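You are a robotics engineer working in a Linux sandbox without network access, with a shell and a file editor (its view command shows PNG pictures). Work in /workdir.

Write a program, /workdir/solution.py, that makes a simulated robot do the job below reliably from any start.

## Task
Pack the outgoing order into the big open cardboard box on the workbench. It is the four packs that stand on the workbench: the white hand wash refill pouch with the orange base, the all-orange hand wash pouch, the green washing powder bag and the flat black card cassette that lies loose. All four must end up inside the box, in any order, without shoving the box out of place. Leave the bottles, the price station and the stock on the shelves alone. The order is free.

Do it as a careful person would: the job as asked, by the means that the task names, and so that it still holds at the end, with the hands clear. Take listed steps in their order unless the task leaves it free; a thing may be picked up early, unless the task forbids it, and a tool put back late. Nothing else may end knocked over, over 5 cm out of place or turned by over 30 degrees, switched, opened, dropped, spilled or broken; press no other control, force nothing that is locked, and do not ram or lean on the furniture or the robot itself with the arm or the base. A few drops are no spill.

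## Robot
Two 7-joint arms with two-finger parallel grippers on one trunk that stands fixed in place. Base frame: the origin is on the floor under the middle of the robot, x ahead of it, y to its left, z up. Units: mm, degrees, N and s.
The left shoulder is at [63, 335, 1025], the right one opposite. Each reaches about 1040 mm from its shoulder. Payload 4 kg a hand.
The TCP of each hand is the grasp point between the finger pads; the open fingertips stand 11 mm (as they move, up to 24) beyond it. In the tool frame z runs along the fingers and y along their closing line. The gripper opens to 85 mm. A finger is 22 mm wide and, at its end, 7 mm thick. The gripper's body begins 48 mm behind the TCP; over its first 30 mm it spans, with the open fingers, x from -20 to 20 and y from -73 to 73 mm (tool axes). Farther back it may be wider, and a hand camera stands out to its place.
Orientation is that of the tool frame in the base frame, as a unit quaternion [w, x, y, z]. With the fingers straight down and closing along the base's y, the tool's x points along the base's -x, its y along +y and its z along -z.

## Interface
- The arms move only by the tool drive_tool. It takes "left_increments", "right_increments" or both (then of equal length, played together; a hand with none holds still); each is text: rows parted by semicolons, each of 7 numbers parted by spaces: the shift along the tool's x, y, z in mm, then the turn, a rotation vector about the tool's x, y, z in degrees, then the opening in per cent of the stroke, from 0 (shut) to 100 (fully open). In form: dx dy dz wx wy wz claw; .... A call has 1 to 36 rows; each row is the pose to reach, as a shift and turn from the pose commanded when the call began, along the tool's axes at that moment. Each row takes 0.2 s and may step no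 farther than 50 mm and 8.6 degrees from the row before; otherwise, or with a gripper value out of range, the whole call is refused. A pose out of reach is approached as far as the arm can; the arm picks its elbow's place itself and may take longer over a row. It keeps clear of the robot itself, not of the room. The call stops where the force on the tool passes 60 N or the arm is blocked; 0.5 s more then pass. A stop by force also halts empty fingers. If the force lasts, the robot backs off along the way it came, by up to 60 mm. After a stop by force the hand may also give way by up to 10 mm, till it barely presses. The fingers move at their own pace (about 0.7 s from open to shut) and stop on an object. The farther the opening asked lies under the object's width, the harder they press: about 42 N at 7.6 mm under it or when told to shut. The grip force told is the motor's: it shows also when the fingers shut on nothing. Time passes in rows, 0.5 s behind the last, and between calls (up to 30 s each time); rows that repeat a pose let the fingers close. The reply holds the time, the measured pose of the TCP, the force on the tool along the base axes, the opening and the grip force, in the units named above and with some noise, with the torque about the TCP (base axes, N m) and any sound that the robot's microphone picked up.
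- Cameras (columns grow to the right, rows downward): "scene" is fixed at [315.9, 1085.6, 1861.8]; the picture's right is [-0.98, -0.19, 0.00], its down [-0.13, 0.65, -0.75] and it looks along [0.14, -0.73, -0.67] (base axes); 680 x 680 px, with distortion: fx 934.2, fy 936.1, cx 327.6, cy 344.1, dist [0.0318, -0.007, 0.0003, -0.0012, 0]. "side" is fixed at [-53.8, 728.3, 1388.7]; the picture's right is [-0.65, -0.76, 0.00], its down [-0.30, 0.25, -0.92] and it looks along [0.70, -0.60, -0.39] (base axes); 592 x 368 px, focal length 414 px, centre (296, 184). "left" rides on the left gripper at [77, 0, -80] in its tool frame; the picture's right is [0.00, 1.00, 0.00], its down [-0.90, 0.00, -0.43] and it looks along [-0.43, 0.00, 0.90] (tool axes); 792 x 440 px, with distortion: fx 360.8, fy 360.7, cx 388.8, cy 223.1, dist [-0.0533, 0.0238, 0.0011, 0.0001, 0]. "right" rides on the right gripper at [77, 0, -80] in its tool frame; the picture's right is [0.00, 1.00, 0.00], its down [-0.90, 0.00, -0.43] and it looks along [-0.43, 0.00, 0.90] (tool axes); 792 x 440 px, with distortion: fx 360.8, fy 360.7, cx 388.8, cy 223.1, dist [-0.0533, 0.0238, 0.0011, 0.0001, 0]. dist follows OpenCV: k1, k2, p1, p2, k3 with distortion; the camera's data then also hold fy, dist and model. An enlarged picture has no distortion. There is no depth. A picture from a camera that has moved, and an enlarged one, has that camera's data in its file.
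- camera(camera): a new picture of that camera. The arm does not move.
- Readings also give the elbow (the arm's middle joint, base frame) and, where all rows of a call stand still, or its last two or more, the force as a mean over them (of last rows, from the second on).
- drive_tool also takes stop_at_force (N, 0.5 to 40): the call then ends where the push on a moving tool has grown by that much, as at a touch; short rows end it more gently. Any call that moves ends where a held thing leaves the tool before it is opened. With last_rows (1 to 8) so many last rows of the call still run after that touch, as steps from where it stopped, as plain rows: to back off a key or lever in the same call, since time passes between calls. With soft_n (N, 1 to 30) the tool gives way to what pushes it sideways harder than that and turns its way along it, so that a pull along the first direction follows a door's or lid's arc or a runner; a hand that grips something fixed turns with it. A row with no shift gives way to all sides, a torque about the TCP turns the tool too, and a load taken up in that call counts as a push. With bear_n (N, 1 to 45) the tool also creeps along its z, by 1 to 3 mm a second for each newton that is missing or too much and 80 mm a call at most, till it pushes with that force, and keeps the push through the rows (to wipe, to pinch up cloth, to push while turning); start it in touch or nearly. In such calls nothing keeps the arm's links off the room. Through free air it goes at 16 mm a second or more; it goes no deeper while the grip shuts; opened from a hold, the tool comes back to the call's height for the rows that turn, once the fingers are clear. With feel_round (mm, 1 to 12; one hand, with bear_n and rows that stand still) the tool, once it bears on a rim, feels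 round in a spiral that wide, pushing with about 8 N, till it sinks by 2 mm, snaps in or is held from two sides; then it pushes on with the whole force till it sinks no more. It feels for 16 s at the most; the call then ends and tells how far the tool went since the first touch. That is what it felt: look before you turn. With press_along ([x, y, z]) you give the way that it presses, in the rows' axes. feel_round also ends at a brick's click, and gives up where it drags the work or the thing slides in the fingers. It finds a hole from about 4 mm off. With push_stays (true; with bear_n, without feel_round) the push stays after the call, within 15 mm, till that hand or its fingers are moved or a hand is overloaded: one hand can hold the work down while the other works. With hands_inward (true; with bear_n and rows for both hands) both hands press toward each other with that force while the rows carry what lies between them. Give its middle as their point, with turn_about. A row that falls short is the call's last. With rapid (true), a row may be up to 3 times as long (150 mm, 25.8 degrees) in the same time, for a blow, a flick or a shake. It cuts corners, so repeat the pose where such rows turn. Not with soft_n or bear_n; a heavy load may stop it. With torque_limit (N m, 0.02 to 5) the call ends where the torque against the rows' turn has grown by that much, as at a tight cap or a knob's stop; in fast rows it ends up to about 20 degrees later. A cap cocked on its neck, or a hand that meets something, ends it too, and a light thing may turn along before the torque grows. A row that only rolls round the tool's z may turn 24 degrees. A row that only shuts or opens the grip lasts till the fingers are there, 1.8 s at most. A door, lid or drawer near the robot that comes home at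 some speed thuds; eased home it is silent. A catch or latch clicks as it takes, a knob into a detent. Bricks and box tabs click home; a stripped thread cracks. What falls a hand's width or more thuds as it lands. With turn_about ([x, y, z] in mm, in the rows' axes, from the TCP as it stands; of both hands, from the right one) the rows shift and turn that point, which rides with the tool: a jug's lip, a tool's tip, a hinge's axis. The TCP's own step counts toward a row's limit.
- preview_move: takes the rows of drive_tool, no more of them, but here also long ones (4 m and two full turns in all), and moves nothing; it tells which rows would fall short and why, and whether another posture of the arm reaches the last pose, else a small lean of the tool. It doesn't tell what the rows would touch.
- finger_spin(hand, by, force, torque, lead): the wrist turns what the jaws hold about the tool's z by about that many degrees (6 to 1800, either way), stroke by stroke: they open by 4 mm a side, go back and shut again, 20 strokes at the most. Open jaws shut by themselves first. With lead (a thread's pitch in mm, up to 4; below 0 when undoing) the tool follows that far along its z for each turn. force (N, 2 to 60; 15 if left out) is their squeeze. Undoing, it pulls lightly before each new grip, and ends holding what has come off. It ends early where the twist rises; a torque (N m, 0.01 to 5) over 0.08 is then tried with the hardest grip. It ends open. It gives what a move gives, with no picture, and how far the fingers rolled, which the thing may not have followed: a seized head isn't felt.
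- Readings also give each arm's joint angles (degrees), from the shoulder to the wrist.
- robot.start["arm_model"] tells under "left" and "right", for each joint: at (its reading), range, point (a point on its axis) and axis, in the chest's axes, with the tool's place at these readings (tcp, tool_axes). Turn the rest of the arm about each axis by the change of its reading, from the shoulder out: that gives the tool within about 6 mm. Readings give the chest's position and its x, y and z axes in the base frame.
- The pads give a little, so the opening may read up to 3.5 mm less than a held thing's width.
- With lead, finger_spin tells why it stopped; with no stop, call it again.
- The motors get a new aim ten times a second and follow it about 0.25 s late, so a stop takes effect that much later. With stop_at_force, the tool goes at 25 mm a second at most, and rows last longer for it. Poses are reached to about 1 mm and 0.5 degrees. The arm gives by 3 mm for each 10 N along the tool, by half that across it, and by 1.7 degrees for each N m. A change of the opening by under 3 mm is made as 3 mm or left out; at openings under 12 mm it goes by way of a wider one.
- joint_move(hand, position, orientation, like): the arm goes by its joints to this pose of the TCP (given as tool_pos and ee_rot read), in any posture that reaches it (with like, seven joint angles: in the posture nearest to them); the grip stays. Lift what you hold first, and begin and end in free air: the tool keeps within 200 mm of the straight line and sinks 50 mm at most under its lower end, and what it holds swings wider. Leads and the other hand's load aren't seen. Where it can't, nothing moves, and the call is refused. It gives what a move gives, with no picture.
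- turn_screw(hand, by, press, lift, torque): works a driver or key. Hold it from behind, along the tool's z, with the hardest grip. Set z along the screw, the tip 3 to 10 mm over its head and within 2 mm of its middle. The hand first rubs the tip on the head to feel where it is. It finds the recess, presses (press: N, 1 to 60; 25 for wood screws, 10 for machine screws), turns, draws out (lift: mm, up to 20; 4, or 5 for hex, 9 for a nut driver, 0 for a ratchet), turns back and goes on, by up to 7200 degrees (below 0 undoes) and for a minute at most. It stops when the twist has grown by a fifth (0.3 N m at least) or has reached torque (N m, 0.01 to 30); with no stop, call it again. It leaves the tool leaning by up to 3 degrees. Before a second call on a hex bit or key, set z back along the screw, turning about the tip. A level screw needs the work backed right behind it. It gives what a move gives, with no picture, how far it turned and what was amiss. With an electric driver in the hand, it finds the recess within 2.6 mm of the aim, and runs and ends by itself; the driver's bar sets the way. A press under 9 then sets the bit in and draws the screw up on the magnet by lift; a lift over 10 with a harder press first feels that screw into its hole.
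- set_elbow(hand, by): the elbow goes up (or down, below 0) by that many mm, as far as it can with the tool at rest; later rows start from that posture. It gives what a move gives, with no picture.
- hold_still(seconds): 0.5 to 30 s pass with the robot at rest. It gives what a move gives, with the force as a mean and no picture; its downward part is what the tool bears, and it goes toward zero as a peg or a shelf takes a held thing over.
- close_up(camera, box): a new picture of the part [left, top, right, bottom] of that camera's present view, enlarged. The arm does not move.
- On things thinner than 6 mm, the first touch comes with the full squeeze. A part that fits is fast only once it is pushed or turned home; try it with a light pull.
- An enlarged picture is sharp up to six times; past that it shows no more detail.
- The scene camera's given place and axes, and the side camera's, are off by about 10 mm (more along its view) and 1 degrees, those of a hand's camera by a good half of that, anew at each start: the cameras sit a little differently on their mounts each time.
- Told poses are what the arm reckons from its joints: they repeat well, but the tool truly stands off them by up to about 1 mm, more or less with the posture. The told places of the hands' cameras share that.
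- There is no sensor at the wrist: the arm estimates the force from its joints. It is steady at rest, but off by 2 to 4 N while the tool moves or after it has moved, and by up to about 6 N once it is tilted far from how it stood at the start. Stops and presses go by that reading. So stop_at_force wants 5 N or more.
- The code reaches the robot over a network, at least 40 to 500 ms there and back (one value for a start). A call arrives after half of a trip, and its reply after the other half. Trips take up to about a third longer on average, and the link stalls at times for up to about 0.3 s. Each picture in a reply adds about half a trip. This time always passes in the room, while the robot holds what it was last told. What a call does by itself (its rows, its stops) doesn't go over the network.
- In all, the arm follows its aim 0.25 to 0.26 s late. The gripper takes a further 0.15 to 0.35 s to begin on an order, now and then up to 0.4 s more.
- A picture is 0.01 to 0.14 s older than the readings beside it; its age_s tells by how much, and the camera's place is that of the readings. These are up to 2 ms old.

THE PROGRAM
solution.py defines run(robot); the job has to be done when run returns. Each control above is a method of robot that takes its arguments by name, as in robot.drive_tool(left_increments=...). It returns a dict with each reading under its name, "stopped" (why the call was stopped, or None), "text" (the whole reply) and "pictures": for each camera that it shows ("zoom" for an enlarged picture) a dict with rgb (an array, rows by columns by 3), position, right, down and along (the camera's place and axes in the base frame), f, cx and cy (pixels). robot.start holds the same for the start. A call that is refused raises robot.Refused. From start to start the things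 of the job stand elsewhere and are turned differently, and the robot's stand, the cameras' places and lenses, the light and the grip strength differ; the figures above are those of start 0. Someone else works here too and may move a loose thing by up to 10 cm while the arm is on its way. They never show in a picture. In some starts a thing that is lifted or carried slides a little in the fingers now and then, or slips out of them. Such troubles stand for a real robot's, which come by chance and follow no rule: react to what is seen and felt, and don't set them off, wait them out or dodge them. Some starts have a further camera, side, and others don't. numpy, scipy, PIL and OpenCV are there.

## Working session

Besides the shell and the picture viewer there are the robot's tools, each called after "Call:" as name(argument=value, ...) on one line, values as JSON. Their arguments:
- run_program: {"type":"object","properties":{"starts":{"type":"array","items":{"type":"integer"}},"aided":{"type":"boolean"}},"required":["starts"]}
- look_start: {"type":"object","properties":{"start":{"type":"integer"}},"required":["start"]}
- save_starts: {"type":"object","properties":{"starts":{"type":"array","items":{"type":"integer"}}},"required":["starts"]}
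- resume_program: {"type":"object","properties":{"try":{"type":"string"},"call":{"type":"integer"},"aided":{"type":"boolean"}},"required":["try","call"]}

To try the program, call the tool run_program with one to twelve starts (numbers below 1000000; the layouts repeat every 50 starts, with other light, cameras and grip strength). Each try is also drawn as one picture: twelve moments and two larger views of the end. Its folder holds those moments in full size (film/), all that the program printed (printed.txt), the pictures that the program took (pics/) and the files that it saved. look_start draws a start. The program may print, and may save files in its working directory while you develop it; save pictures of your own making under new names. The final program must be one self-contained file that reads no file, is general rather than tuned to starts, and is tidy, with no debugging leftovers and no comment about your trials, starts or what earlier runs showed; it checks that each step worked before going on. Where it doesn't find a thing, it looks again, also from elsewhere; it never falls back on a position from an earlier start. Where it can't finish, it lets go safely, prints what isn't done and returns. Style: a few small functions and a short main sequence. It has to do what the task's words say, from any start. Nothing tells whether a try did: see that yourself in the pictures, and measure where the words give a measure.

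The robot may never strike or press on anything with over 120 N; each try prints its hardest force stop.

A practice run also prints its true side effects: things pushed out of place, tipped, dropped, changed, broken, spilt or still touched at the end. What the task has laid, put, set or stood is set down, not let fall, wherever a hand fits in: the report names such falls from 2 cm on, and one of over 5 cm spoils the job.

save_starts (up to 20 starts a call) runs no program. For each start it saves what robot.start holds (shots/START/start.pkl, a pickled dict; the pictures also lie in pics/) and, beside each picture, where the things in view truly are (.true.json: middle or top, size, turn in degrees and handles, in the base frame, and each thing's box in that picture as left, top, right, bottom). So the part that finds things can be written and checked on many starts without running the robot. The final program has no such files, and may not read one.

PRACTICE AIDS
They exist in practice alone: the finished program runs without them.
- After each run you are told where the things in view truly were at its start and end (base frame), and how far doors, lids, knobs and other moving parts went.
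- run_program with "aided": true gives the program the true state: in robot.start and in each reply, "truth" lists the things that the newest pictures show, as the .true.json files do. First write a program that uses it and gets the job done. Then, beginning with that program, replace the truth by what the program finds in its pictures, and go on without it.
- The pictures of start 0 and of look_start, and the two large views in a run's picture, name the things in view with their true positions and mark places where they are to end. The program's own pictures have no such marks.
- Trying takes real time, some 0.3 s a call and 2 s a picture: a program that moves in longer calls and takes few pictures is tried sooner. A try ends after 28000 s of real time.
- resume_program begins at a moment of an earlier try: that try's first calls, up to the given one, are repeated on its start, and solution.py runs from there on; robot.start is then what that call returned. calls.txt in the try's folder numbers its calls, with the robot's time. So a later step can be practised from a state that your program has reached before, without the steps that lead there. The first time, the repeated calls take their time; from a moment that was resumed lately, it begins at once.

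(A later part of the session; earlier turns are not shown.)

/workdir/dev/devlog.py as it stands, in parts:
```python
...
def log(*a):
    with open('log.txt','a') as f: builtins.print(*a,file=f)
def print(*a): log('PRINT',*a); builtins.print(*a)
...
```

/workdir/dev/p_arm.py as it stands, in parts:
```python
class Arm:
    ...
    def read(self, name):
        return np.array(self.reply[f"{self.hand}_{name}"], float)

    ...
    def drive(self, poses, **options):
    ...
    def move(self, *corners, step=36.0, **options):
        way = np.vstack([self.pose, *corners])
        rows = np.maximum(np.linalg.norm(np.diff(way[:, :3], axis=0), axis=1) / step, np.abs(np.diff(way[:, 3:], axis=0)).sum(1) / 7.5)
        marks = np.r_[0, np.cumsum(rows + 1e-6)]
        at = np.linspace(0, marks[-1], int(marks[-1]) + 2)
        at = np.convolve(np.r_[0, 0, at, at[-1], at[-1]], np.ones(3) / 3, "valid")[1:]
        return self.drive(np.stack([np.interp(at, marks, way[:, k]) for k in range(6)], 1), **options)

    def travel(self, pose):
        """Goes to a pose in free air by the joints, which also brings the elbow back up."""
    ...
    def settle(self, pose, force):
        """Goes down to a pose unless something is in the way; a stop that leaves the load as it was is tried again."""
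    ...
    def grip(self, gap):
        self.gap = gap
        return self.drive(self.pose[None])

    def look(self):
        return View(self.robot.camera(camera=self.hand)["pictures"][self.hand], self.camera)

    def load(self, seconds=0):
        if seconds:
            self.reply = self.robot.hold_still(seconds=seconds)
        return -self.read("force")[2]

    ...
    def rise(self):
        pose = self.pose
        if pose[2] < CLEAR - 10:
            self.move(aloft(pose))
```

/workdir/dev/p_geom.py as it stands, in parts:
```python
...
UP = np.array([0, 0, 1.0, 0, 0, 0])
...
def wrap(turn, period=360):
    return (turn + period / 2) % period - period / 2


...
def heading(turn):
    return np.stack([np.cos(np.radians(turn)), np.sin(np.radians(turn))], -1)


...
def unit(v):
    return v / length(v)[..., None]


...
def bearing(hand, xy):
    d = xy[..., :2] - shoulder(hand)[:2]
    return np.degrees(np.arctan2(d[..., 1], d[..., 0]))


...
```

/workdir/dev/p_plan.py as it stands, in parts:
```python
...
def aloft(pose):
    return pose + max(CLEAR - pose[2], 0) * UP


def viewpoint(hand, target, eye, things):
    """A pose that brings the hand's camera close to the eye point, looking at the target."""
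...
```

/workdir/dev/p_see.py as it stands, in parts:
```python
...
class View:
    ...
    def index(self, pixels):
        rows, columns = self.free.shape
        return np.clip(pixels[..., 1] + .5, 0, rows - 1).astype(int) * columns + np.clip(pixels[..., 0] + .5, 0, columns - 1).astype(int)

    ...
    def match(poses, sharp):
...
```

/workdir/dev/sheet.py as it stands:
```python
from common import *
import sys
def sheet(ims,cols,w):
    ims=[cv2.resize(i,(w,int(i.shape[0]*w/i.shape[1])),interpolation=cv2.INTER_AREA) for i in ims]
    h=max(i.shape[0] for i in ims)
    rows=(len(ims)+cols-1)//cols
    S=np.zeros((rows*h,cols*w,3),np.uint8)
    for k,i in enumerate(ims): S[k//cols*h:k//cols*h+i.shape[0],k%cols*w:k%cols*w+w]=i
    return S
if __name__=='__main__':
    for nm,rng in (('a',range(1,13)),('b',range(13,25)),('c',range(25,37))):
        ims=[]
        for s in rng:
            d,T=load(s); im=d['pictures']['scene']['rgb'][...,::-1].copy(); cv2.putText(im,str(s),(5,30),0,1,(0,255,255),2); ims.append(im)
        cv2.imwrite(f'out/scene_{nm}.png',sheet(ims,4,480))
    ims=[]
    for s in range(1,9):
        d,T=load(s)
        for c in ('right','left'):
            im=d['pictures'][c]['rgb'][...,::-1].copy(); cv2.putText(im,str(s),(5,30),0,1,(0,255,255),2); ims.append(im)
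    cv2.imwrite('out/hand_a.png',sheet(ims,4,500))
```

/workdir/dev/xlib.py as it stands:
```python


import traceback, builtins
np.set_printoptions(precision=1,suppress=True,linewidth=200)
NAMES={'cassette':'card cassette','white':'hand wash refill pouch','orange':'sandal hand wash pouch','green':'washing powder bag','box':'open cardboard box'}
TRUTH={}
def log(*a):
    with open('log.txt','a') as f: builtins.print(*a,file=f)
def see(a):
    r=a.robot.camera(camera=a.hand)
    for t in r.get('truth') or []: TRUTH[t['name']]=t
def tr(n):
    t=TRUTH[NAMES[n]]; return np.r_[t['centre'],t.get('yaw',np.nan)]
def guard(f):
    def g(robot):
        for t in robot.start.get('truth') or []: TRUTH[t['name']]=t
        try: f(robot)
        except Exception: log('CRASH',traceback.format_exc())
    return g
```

```bash
cd /workdir/dev; cat > wob.py <<'E'
import sys,re,glob
import numpy as np
def arr(s): return np.array(s.split(),float)
def world(l):
    p=arr(re.search(r'[lr] \[([^\]]*)\]',l)[1]); u=re.search(r'uvz=\[([^\]]*)\]',l)
    if not u: return None
    u=arr(u[1]); c,s=np.cos(np.radians(p[3])),np.sin(np.radians(p[3])); return p,u,p[:3]+[c*u[0]-s*u[1],s*u[0]+c*u[1],u[2]],arr(re.search(r'F=\[([^\]]*)\]',l)[1])
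R={}
for d in sorted(sum((glob.glob(f'/workdir/runs/{r}*') for r in sys.argv[1:]),[])):
    try: L=open(d+'/log.txt').read().split('\n')
    except OSError: continue
    for i,l in enumerate(L):
        m=re.match(r'TAKE (green|white|orange) -> True',l)
        if not m: continue
        lo=[];lg=[]
        for k in L[i+1:]:
            if not k.startswith('    '): break
            if k.lstrip().startswith('lower'): lo.append(world(k))
            if k.lstrip().startswith('let_go'): lg.append(world(k))
        if len(lo)<2 or not lg or len(lg)>7 or lo[-1] is None or lg[-1] is None: continue
        dd=lg[-1][2]-lo[-1][2]; a=np.radians(lo[-1][0][3])
        R.setdefault(m[1],[]).append((round(lo[0][3][2]-lo[-1][3][2]),round(dd[0]*np.cos(a)+dd[1]*np.sin(a)),round(-dd[0]*np.sin(a)+dd[1]*np.cos(a)),round(dd[2]),round(lo[-1][0][5])))
for n,r in R.items(): print(n,'(borne,du,dv,dz,lean)',' '.join(f'{-a}:{b},{c},{d}/{e}' for a,b,c,d,e in sorted(r,reverse=True)))
E
python wob.py 051 052 053 054 057 058 061 062
```

```text
white (borne,du,dv,dz,lean) 1:10,0,-15/-1 3:-95,10,-66/1 4:4,8,-1/0 4:4,-3,0/5 4:3,5,-2/-4 4:3,0,-14/0 4:2,-2,-3/-7 4:1,2,-1/-1 4:1,-11,-2/-1 4:-2,-9,-2/0 4:-4,-7,-1/0 4:-4,-9,-1/0 4:-8,-9,-2/-1 4:-11,-5,-4/-7 4:-16,8,-4/-1 5:20,-3,-2/-7 5:17,-1,-4/-4 5:14,7,-4/4 5:10,2,-2/5 5:5,-7,0/-1 5:5,-8,-1/-4 5:4,15,-3/0 5:1,-1,-1/8 5:0,1,-1/6 5:-1,-5,0/-5 5:-3,18,-3/-1 5:-5,2,-2/1 5:-8,-1,0/-8 5:-12,5,-2/-1 5:-12,1,-2/0 6:12,6,-1/4 6:7,-7,-1/0 6:2,-3,-1/5 6:-1,-1,-2/0 6:-5,-2,-2/0 6:-6,3,-1/-1 6:-10,11,0/-1 6:-13,12,-1/0 6:-16,4,-4/-1 6:-45,-29,-15/-9 7:9,4,0/-1 7:8,2,-1/-5 7:8,-19,-1/0 7:2,1,1/-2 7:0,3,0/1 8:-2,3,0/-2
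orange (borne,du,dv,dz,lean) 2:15,0,-18/-1 3:9,0,-6/-2 4:9,-50,-12/0 4:8,5,-1/1 4:7,-7,-3/-7 4:4,10,-2/1 4:-1,-12,-3/0 4:-5,3,0/2 4:-5,3,-1/-2 4:-6,-4,-4/-8 4:-9,-3,-1/-1 4:-10,0,-1/0 4:-15,2,-5/0 5:18,-5,-2/-1 5:13,9,-4/1 5:9,4,0/-4 5:8,7,-2/1 5:5,17,-2/-1 5:2,3,-1/0 5:2,-3,0/2 5:1,6,0/1 5:1,-7,-3/1 5:-2,5,-1/0 5:-4,32,-1/4 5:-4,-3,0/3 5:-5,3,-1/2 5:-5,-4,-1/-1 5:-7,5,-2/-1 5:-7,3,1/0 5:-7,3,-2/-5 5:-7,1,-2/-2 5:-11,4,-2/2 5:-11,-7,-1/-1 5:-12,-3,-4/0 5:-14,7,-2/0 6:14,0,-1/-1 6:-2,6,-1/2 6:-2,4,0/3 6:-4,4,-1/1 6:-8,7,-1/-1 6:-9,7,-1/-1 6:-10,-2,-2/-2 6:-11,0,-2/2 6:-14,-1,0/2 6:-15,6,-1/-1 8:2,-7,-1/-12
green (borne,du,dv,dz,lean) 1:3,10,-7/2 3:5,8,-4/-9 4:-2,10,-1/-2 4:-2,0,-1/1 4:-2,-2,-1/1 4:-3,9,-3/6 4:-6,10,0/0 4:-7,0,0/0 4:-11,-2,-12/3 4:-12,1,-1/1 4:-15,6,-2/2 4:-24,-5,-4/3 5:16,4,-15/-13 5:15,37,-2/-1 5:13,9,-4/2 5:6,8,0/2 5:-1,11,0/8 5:-2,2,-10/15 5:-6,4,-2/6 5:-8,6,-3/9 5:-9,2,-1/4 5:-10,-4,0/1 5:-10,-5,1/0 5:-12,7,-2/0 5:-12,7,-7/1 5:-14,2,0/2 6:23,1,-5/-1 6:8,1,-2/-3 6:7,0,-1/0 6:3,1,-1/0 6:2,-4,-2/0 6:2,-9,-2/0 6:-3,11,0/0 6:-3,0,0/0 6:-6,11,-2/7 6:-6,-2,-1/0 6:-10,1,-1/0 6:-13,7,-2/0 6:-14,-8,0/0 6:-14,-9,-2/0 6:-15,-4,-5/5 6:-25,-3,-2/4 7:16,-45,-5/1 7:3,3,0/-2 7:-3,-4,0/2 7:-12,4,0/0
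```

```bash
cd /workdir/dev; cat > x9.py <<'E'
@guard
def run(robot):
    for hand,name,push in (('right','orange',-1),('right','white',1),('left','green',1)):
        a=Arm(robot,hand); a.reply=robot.hold_still(seconds=.5)
        a.travel(np.array([500,450,1320,10,38,0.])*a.mirror); see(a)
        g=tr(name)[[0,1,3]]; n=heading(g[2]+90); n=n*np.sign(n@PUSH[name]); out=bearing(hand,g)
        p=np.r_[g[:2]-45*n,940,out,10,0]
        a.travel(aloft(p)); a.grip(0); a.move(p); q=p.copy(); q[:2]+=190*n; a.move(q,step=20); a.rise(); a.grip(85); a.load(2)
        see(a); t=TRUTH[NAMES[name]]; log(name,t)
        c=np.array(t['centre'],float)
        for k,side in enumerate((1,-1)):
            a.travel(viewpoint(hand,c,c+[0,side*120,380],[])); cv2.imwrite(f'x_{name}{k}.png',a.look().rgb[...,::-1])
        a.travel(np.array([500,450,1320,10,38,0.])*a.mirror)
PUSH={'orange':np.array([1,-1]),'white':np.array([1,0]),'green':np.array([1,0])}
E
cat p_geom.py p_see.py p_plan.py p_arm.py xlib.py x9.py > ../solution.py
```

```text
(no output)
```

Call:
run_program(starts=[0], aided=true)

```text
start 0: the program ran to its end; ended at 99 s after 49 calls; force stops 0; side effects: handwash was dropped, not set down; powder was dropped, not set down; stock pouch was dropped, not set down; sandal hand wash pouch was let fall 8 cm into its place; washing powder bag was let fall 8 cm into its place; hand wash refill pouch was let fall 9 cm into its place; picture: runs/063_start0/film.png
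truly, at the start (base frame, mm): card cassette middle [554.0, 319.0, 775.0], turned -165.0 degrees; open cardboard box middle [716.0, 21.0, 880.0], turned 78.0 degrees; sandal hand wash pouch middle [514.0, -434.0, 872.0], turned -136.0 degrees; washing powder bag middle [611.0, 484.0, 870.0], turned 58.0 degrees; hand wash refill pouch middle [768.0, -329.0, 872.0], turned -101.0 degrees
truly, at the end (base frame, mm): card cassette middle [554.0, 319.0, 775.0], turned -165.0 degrees; open cardboard box middle [716.0, 21.0, 880.0], turned 78.0 degrees; sandal hand wash pouch middle [628.0, -523.0, 789.0]; washing powder bag middle [750.0, 396.0, 786.0]; hand wash refill pouch middle [919.0, -380.0, 785.0]
truly, parts that move: price station power key slides from 0 (shut) to 2 (open) mm: -0 at the start, -0 to -0 on the way, -0 at the end; right workbench drawer slides from 0 (shut) to 475 (open) mm: 0 at the start, 0 to 0 on the way, 0 at the end; price station print key slides from 0 (shut) to 2 (open) mm: -0 at the start, -0 to -0 on the way, -0 at the end; price station lid turns from 0 (shut) to 92 (open) degrees: -0 at the start, -0 to -0 on the way, -0 at the end; middle workbench drawer slides from 0 (shut) to 475 (open) mm: 0 at the start, 0 to 0 on the way, 0 at the end; left workbench drawer slides from 0 (shut) to 475 (open) mm: 0 at the start, 0 to 0 on the way, 0 at the end
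```

```bash
cd /workdir/dev; d=$(ls -d ../runs/* | tail -1); cat $d/log.txt; tail -3 $d/calls.txt; cat mont.py | head -20; python - $d <<'E'
import sys,glob,cv2
from sheet import sheet
cv2.imwrite('/tmp/a.png',sheet([cv2.imread(f) for f in sorted(glob.glob(sys.argv[1]+'/x_*.png'))],3,520))
E
```

```text
orange {'name': 'sandal hand wash pouch', 'centre': [628.0, -523.0, 789.0], 'corners': [[758.0, -523.0, 785.0], [560.0, -417.0, 797.0], [502.0, -515.0, 789.0], [691.0, -637.0, 782.0]], 'top_z': 828.0}
white {'name': 'hand wash refill pouch', 'centre': [919.0, -380.0, 785.0], 'corners': [[1044.0, -354.0, 777.0], [829.0, -298.0, 803.0], [797.0, -397.0, 790.0], [1007.0, -471.0, 765.0]], 'top_z': 827.0}
green {'name': 'washing powder bag', 'centre': [750.0, 396.0, 786.0], 'corners': [[884.0, 402.0, 765.0], [698.0, 513.0, 801.0], [622.0, 400.0, 802.0], [795.0, 270.0, 766.0]], 'top_z': 838.0}
47 96.0 s joint_move
48 96.3 s camera
49 99.1 s joint_move
import sys,cv2
from sheet import sheet
out,cols,w=sys.argv[1],int(sys.argv[2]),int(sys.argv[3])
ims=[]
for f in sys.argv[4:]:
    im=cv2.imread(f); cv2.putText(im,'/'.join(f.split('/')[-3:]).replace('/pics','').replace('/film',''),(5,22),0,0.7,(0,255,255),2); ims.append(im)
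cv2.imwrite(out,sheet(ims,cols,w))
```

View /tmp/a.png

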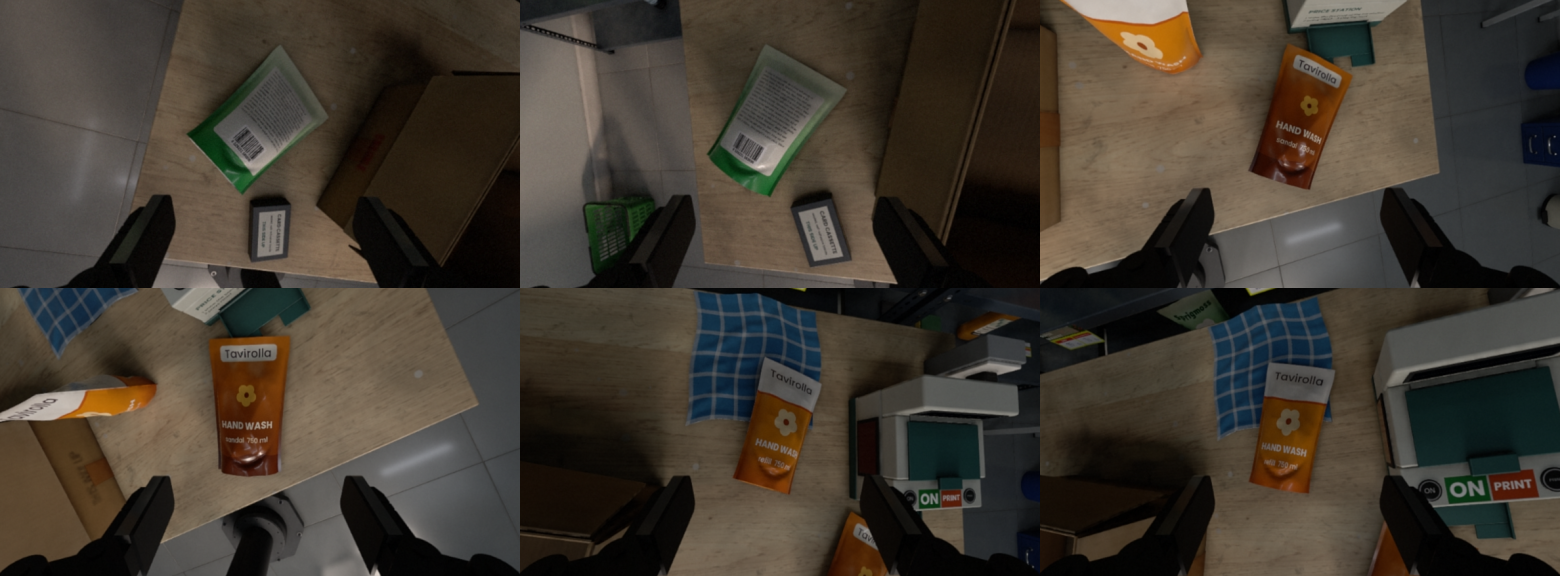

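```bash
cd /workdir/dev; cat > x10.py <<'E'
def state(a,name,tag):
    for t in a.reply.get('truth') or []: TRUTH[t['name']]=t
    t=TRUTH[NAMES[name]]; log(name,tag,a.pose,'w',a.read('width'),'F',a.read('force'),t['centre'],t.get('top_z'),(a.reply['stopped'] or '')[:60])
def stand(robot,hand,name,top,base,across,inset,bear):
    a=Arm(robot,hand); a.reply=robot.hold_still(seconds=.5)
    d=unit(top-base); az=np.degrees(np.arctan2(d[1],d[0])); out=bearing(hand,top)
    az=out+wrap(az+(0 if across else 90)-out,180)
    p=np.r_[top-inset*d,860,az,0,0]
    a.travel(aloft(p)); a.move(p); a.move(p-100*UP,step=8,stop_at_force=8); state(a,name,'down')
    a.gap=0; a.drive(np.array([a.pose]*10),bear_n=bear); state(a,name,'pinch')
    cv2.imwrite(f'x_{name}0.png',a.look().rgb[...,::-1])
    here=a.pose; r=np.linalg.norm(here[:2]-base)-10
    arc=[np.r_[here[:2]-d*(r-25)*(1-np.cos(t)),here[2]+r*np.sin(t),here[3:]] for t in np.radians([15,30,45,60,75,90])]
    a.move(*arc[:3],step=12); state(a,name,'half'); a.move(*arc[3:],step=12); state(a,name,'up')
    cv2.imwrite(f'x_{name}1.png',a.look().rgb[...,::-1])
    a.move(a.pose+25*UP,step=8); state(a,name,'lift'); a.settle(a.pose-80*UP,6); state(a,name,'set'); a.grip(55); state(a,name,'open'); a.move(a.pose+80*UP,step=8); a.rise(); a.grip(85); state(a,name,'end')
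    a.travel(np.array([500,450,1320,10,38,0.])*a.mirror)
@guard
def run(robot):
    A=np.array
    stand(robot,'right','orange',A([724,-580.]),A([531,-466.]),False,25,12)
    stand(robot,'left','green',A([840,336.]),A([660,456.]),False,25,12)
    stand(robot,'right','white',A([1025,-412.]),A([813,-348.]),True,60,12)
E
cat p_geom.py p_see.py p_plan.py p_arm.py xlib.py x10.py > ../solution.py; cat > xs.sh <<'E'
cd /workdir/dev; d=$(ls -d ../runs/* | tail -1); cat $d/log.txt | sed -E 's/ +/ /g'; python - $d ${1:-3} <<'P'
import sys,glob,cv2
from sheet import sheet
f=sorted(glob.glob(sys.argv[1]+'/x_*.png'))
if f: cv2.imwrite('/tmp/a.png',sheet([cv2.imread(f) for f in f],int(sys.argv[2]),1560//int(sys.argv[2])))
P
E
```

```text
(no output)
```

Call:
resume_program(try="063_start0", call=49, aided=true)

```text
start 0: the program ran to its end; ended at 222 s after 50 calls; force stops 0; side effects: handwash was dropped, not set down; powder was dropped, not set down; stock pouch was dropped, not set down; sandal hand wash pouch was let fall 8 cm into its place; washing powder bag was let fall 8 cm into its place; hand wash refill pouch was let fall 9 cm into its place; picture: runs/064_start0/film.png
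truly, at the start (base frame, mm): card cassette middle [554.0, 319.0, 775.0], turned -165.0 degrees; open cardboard box middle [716.0, 21.0, 880.0], turned 78.0 degrees; sandal hand wash pouch middle [514.0, -434.0, 872.0], turned -136.0 degrees; washing powder bag middle [611.0, 484.0, 870.0], turned 58.0 degrees; hand wash refill pouch middle [768.0, -329.0, 872.0], turned -101.0 degrees
truly, at the end (base frame, mm): card cassette middle [554.0, 319.0, 775.0], turned -165.0 degrees; open cardboard box middle [716.0, 21.0, 880.0], turned 78.0 degrees; sandal hand wash pouch middle [642.0, -531.0, 789.0]; washing powder bag middle [750.0, 396.0, 786.0]; hand wash refill pouch middle [919.0, -380.0, 785.0]
truly, parts that move: price station power key slides from 0 (shut) to 2 (open) mm: -0 at the start, -0 to -0 on the way, -0 at the end; right workbench drawer slides from 0 (shut) to 475 (open) mm: 0 at the start, 0 to 0 on the way, 0 at the end; price station print key slides from 0 (shut) to 2 (open) mm: -0 at the start, -0 to -0 on the way, -0 at the end; price station lid turns from 0 (shut) to 92 (open) degrees: -0 at the start, -0 to -0 on the way, -0 at the end; middle workbench drawer slides from 0 (shut) to 475 (open) mm: 0 at the start, 0 to 0 on the way, 0 at the end; left workbench drawer slides from 0 (shut) to 475 (open) mm: 0 at the start, 0 to 0 on the way, 0 at the end
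```

```bash
sh /workdir/dev/xs.sh
```

```text
orange down [ 703.1 -567.6 798.9 59.2 0.2 0.4] w 85.2 F [-1.1 -0.7 4.4] [629.0, -524.0, 787.0] 830.0 stopped in row 11 (right hand): the force on the tool change
orange pinch [ 703. -567.8 807.9 59.5 0.1 -0.3] w 1.2 F [0.3 1. 8.2] [642.0, -532.0, 787.0] 834.0 
orange half [ 693.7 -561.6 865.1 59.5 0.1 -0.5] w 0.0 F [-2.8 -1.7 0.6] [642.0, -531.0, 789.0] 829.0 stopped in row 7 (right hand): the held thing left the tool;
orange up [ 561.3 -483.8 997.4 59.6 0.1 -0.5] w 0.0 F [-0.2 -1.5 -0.2] [642.0, -531.0, 789.0] 829.0 
orange lift [ 561.1 -483.9 1023. 59.5 0.1 -0.5] w 0.0 F [-0.6 -1.3 -1.5] [642.0, -531.0, 789.0] 829.0 
orange set [ 561.6 -483.9 942.9 59.5 0.1 -0.3] w 0.0 F [-2.1 -1.6 0.5] [642.0, -531.0, 789.0] 829.0 
orange open [ 560.6 -483.9 943.2 59.5 0. -0.4] w 55.6 F [-2.6 -0.2 -0.5] [642.0, -531.0, 789.0] 829.0 
orange end [ 561.2 -483.9 1084.9 59.5 0. -0.4] w 85.2 F [-0.5 -0.2 -1.6] [642.0, -531.0, 789.0] 829.0 
green down [791.4 356.6 866.1 52.9 3.1 -0.4] w 85.2 F [-2.2 -1.4 1.4] [750.0, 396.0, 786.0] 838.0 
green pinch [792.5 357.4 837.3 52.8 3.2 -0.3] w 0.0 F [-0.7 -1.3 2.4] [750.0, 396.0, 786.0] 838.0 
green half [760.5 379.3 947. 52.9 3.1 -0.4] w 0.0 F [-2.2 -1.4 1.1] [750.0, 396.0, 786.0] 838.0 
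green up [684.5 430. 992.5 52.4 3.1 -0.4] w 0.0 F [-1.9 -1.3 2.7] [750.0, 396.0, 786.0] 838.0 
green lift [ 684.7 429.7 1018. 52.4 3.1 -0.4] w 0.0 F [-1.5 -2.3 1.7] [750.0, 396.0, 786.0] 838.0 
green set [684.6 430.2 936.8 52.4 3.1 -0.4] w 0.0 F [-0.9 -0.9 1.8] [750.0, 396.0, 786.0] 838.0 
green open [684.5 430.4 936.9 52.4 3.1 -0.4] w 55.2 F [-0.8 -1. 1.8] [750.0, 396.0, 786.0] 838.0 
green end [ 684.9 430.5 1084.7 52.4 3.1 -0.4] w 85.2 F [-0.8 -3.1 1.4] [750.0, 396.0, 786.0] 838.0 
white down [ 760.1 -418. 1134.8 -13.8 17.5 0.1] w 85.2 F [-0.7 1.9 -1.6] [919.0, -380.0, 785.0] 827.0 
white pinch [ 775. -421. 1087.5 -13.8 17.5 0.1] w 0.0 F [-1. 1. 0.7] [919.0, -380.0, 785.0] 827.0 
white half [ 760.3 -417.4 1137.2 -13.8 17.8 -0. ] w 0.0 F [-1.6 -1.2 -1.1] [919.0, -380.0, 785.0] 827.0 
white up [ 731.3 -406.9 1161.5 -13.5 17.4 0.5] w 0.0 F [ 1.6 -0.8 -2.5] [919.0, -380.0, 785.0] 827.0 
white lift [ 730. -407.7 1178.6 -13.7 17.5 0.2] w 0.0 F [-0.1 0.2 -0.3] [919.0, -380.0, 785.0] 827.0 
white set [ 729.9 -407.9 1098.5 -13.7 17.3 0.3] w 0.0 F [-0.8 1.3 -2.5] [919.0, -380.0, 785.0] 827.0 
white open [ 730. -407.5 1099. -13.7 17.3 0.3] w 54.8 F [-0.5 -1.3 -2.9] [919.0, -380.0, 785.0] 827.0 
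white end [ 729.1 -407.3 1178.5 -13.7 17.5 0.2] w 84.8 F [-0.7 1. -0.5] [919.0, -380.0, 785.0] 827.0 
```

```bash
cd /workdir/dev; python - <<'E'
s=open('x10.py').read()
s=s.replace("across,inset,bear):","across,inset,bear,tilt):").replace("p=np.r_[top-inset*d,860,az,0,0]","p=np.r_[top-(inset+10)*d,860,az,tilt,0]")
s=s.replace("a.travel(aloft(p)); a.move(p);","a.travel(p+[-60,0,200,0,10,0]); a.move(p);")
s=s.replace("a.gap=0; a.drive(","a.drive(np.array([a.pose]*8),bear_n=bear); state(a,name,'press'); a.gap=0; a.drive(")
s=s[:s.index("    stand(robot,'right','orange'")]+'''    stand(robot,'right','orange',A([724,-580.]),A([531,-466.]),True,40,20,15)
    stand(robot,'left','green',A([840,336.]),A([660,456.]),True,40,20,25)
    stand(robot,'right','white',A([1025,-412.]),A([813,-348.]),True,70,20,42)
'''
open('x10.py','w').write(s)
E
cat p_geom.py p_see.py p_plan.py p_arm.py xlib.py x10.py > ../solution.py
```

```text
(no output)
```

Call:
resume_program(try="063_start0", call=49, aided=true)

```text
start 0: the program ran to its end; ended at 229 s after 51 calls; force stops 0; side effects: handwash was dropped, not set down; powder was dropped, not set down; stock pouch was dropped, not set down; sandal hand wash pouch was let fall 5 cm into its place; washing powder bag was let fall 6 cm into its place; hand wash refill pouch was let fall 7 cm into its place; picture: runs/065_start0/film.png
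truly, at the start (base frame, mm): card cassette middle [554.0, 319.0, 775.0], turned -165.0 degrees; open cardboard box middle [716.0, 21.0, 880.0], turned 78.0 degrees; sandal hand wash pouch middle [514.0, -434.0, 872.0], turned -136.0 degrees; washing powder bag middle [611.0, 484.0, 870.0], turned 58.0 degrees; hand wash refill pouch middle [768.0, -329.0, 872.0], turned -101.0 degrees
truly, at the end (base frame, mm): card cassette middle [554.0, 319.0, 775.0], turned -165.0 degrees; open cardboard box middle [716.0, 21.0, 880.0], turned 78.0 degrees; sandal hand wash pouch middle [557.0, -480.0, 786.0]; washing powder bag middle [776.0, 403.0, 787.0]; hand wash refill pouch middle [864.0, -367.0, 785.0]
truly, parts that move: price station power key slides from 0 (shut) to 2 (open) mm: -0 at the start, -0 to -0 on the way, -0 at the end; price station print key slides from 0 (shut) to 2 (open) mm: -0 at the start, -0 to -0 on the way, -0 at the end; price station lid turns from 0 (shut) to 92 (open) degrees: -0 at the start, -0 to -0 on the way, -0 at the end; right workbench drawer slides from 0 (shut) to 475 (open) mm: 0 at the start, 0 to 0 on the way, 0 at the end; middle workbench drawer slides from 0 (shut) to 475 (open) mm: 0 at the start, 0 to 0 on the way, 0 at the end; left workbench drawer slides from 0 (shut) to 475 (open) mm: 0 at the start, 0 to 0 on the way, 0 at the end
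```

```bash
sh /workdir/dev/xs.sh
```

```text
orange down [ 681.5 -555.3 789.4 -30.6 14.7 0.1] w 85.6 F [ 1.6 -1. 4.3] [630.0, -523.0, 787.0] 830.0 stopped in row 12 (right hand): the force on the tool change
orange press [ 685.9 -557.6 776.3 -30.7 15. -0.1] w 87.2 F [-8.1 3.3 16. ] [633.0, -526.0, 787.0] 839.0 
orange pinch [ 686.7 -552. 789.2 -30.2 14.9 0.4] w 7.2 F [-7.5 7.8 20.9] [638.0, -525.0, 791.0] 848.0 
orange half [ 648.2 -534.2 891.8 -30.6 15.1 0.2] w 5.6 F [ 0.3 0.6 -9.2] [613.0, -506.0, 845.0] 911.0 
orange up [ 564.5 -479.3 958. -30.1 14.7 0.3] w 4.8 F [-1.2 -0.3 -8. ] [533.0, -456.0, 904.0] 978.0 
orange lift [ 564.3 -479.6 982.4 -30.1 14.5 0.3] w 5.6 F [ 0.3 0.9 -9.9] [533.0, -459.0, 925.0] 1007.0 
orange set [ 564.5 -479.8 902.8 -30.1 14.5 0.3] w 5.6 F [ 0.7 0. -6.2] [534.0, -457.0, 845.0] 918.0 
orange open [ 564. -479.2 902.6 -30.2 14.6 0.2] w 55.2 F [ 0.8 -0.6 -1.8] [555.0, -482.0, 787.0] 830.0 
orange end [ 563.6 -479.1 1085.1 -30.1 14.6 0.2] w 85.2 F [-0.3 -1. -1.5] [557.0, -480.0, 786.0] 831.0 
green down [800. 364.5 795.9 -33.5 25. 0.2] w 85.2 F [-2.2 -1.7 4.6] [750.0, 396.0, 785.0] 839.0 stopped in row 12 (left hand): the force on the tool changed
green press [808.5 359.4 778.9 -33.5 25.2 0.4] w 87.2 F [-7.7 0. 13.7] [751.0, 395.0, 785.0] 842.0 
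green pinch [807.5 363.8 792.6 -33.3 25.5 0.8] w 15.2 F [-5.5 2. 18.6] [757.0, 392.0, 786.0] 843.0 
green half [773.4 382.9 893.4 -33.5 24.8 -0.4] w 6.4 F [-0.3 -2.3 -2.2] [731.0, 408.0, 832.0] 891.0 
green up [718.8 422.3 951.1 -33.3 25.3 1.2] w 0.0 F [-2.7 -2. 2.4] [776.0, 404.0, 787.0] 838.0 stopped in row 10 (left hand): the held thing left the tool;
green lift [719. 422.2 976.6 -33.3 25.2 1.2] w 0.0 F [-1.7 -2.5 0.8] [776.0, 403.0, 787.0] 838.0 
green set [719.2 422.4 896.5 -33.4 25.3 1.1] w 0.0 F [-1.1 -1. 1.2] [776.0, 403.0, 787.0] 838.0 
green open [719.2 422.4 896.5 -33.3 25.2 1.2] w 54.8 F [-1.1 -1.1 1.2] [776.0, 403.0, 787.0] 838.0 
green end [ 718.7 422.2 1084.4 -33.3 25.2 1.2] w 85.2 F [-0.8 -3.2 1.3] [776.0, 403.0, 787.0] 838.0 
white down [ 949.5 -387.8 798.9 -16.8 42.4 0.3] w 85.2 F [-0.6 1.8 2.6] [921.0, -378.0, 783.0] 830.0 stopped in row 12 (right hand): the force on the tool change
white press [ 964.2 -391. 791.5 -16.8 41.9 0.3] w 86.8 F [-6.9 2.2 10.1] [932.0, -381.0, 782.0] 830.0 
white pinch [ 967.7 -392.1 801.5 -16.2 42. 0.7] w 6.8 F [-9.5 2.6 21.7] [941.0, -383.0, 789.0] 836.0 
white half [ 918.5 -381.8 816.5 -16.6 38.5 -1.4] w 5.2 F [ 0.4 -1. -6.5] [897.0, -370.0, 799.0] 843.0 stopped in row 12 (right hand): the arm was blocked; the com
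white up [ 886.8 -373.9 820.9 -16.4 33.8 -1.3] w 5.2 F [-0.4 0.1 -4.7] [865.0, -361.0, 805.0] 849.0 stopped in row 13 (right hand): the arm was blocked; the com
white lift [ 880.5 -374.2 820.7 -16.3 32.8 -1.7] w 5.2 F [-0.7 -0.3 -9.1] [857.0, -363.0, 804.0] 849.0 
white set [ 886.4 -374.6 812.8 -16.4 33.9 -1.3] w 5.6 F [ 1.6 -0.5 -5. ] [863.0, -363.0, 797.0] 841.0 stopped in row 7 (right hand): the force on the tool changed
white open [ 887. -374.1 813.5 -16.4 34. -1. ] w 55.2 F [-1.2 -0.2 -0.5] [864.0, -367.0, 785.0] 832.0 
white end [ 886.1 -373.9 1085. -16.3 34.3 -1.5] w 85.2 F [-0.9 0.1 -0.3] [864.0, -367.0, 785.0] 832.0 
```

```bash
cd /workdir/dev; python - <<'E'
from common import *
for d,n in (('031_start4','white'),('031_start8','green'),('045_start15','green'),('061_start88','white'),('045_start18','white'),('045_start35','orange'),('047_start18','white')):
    out=[]
    for f in sorted(glob.glob(f'/workdir/runs/{d}/v*.pkl'))[1:]:
        r=pickle.load(open(f,'rb')); t=r.get('truth',{}).get(NAMES[n])
        if t and (not out or out[-1]!=t['centre']): out.append(t['centre'])
    print(d,n,np.array(out).astype(int).tolist())
E
grep -n -A14 'TAKE green -> True' ../runs/045_start15/log.txt | sed -E 's/ j=\[[^]]*\]//; s/ +/ /g' | cut -c1-130 | tail -8
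```

```text
031_start4 white [[522, -492, 872], [524, -507, 871], [501, 98, 877]]
031_start8 green [[646, 460, 870], [839, 194, 871], [839, 195, 871]]
045_start15 green [[814, 363, 870], [818, 367, 869]]
061_start88 white [[726, -272, 872], [721, -252, 871], [876, -35, 877]]
045_start18 white [[672, -381, 872]]
045_start35 orange [[544, -563, 872], [543, -571, 872], [559, -571, 871], [575, -565, 871]]
047_start18 white [[672, -381, 872]]
181- travel t=531 l [ 499.8 450.4 1320.2 10.3 38. -0. ] err=[-0.2 0.4 0.2] sw=1 
182- travel t=534 r [ 622.2 -346.8 1084.5 -0.2 44.3 1. ] err=[ 0.3 0.5 -0.5] sw=-1 
183- loc v56 white n=1 [ 730.6 -344. 91.2] s=1.69 was [ 730.8 -344.3 92.7] err [ 4.9 -2.7 -2.8] z872
184- travel t=541 r [ 716.5 -344.6 1219.4 -88.7 28.9 21.7] err=[-0.2 -0.3 0.3] sw=1 
185- take t=549 r [ 721.9 -344. 1033.6 -88.8 29.1 15.2] err=[-0.1 0.2 -0.5] F=[ 0.2 -1.9 1.2] w=60.4 sw=0 
186- take t=553 r [ 721.6 -344.3 948.9 -89. 28.6 14.9] err=[-0.4 -0.1 -0.2] F=[-2.1 -0.4 -0.1] w=60.4 sw=0 
187- take t=557 r [ 721.2 -344.3 949.1 -89.1 28.6 14.8] err=[-0.4 0. 0.2] F=[-2.7 -1.3 -1.3] w=5.6 sw=0 
188-TAKE white -> True
```

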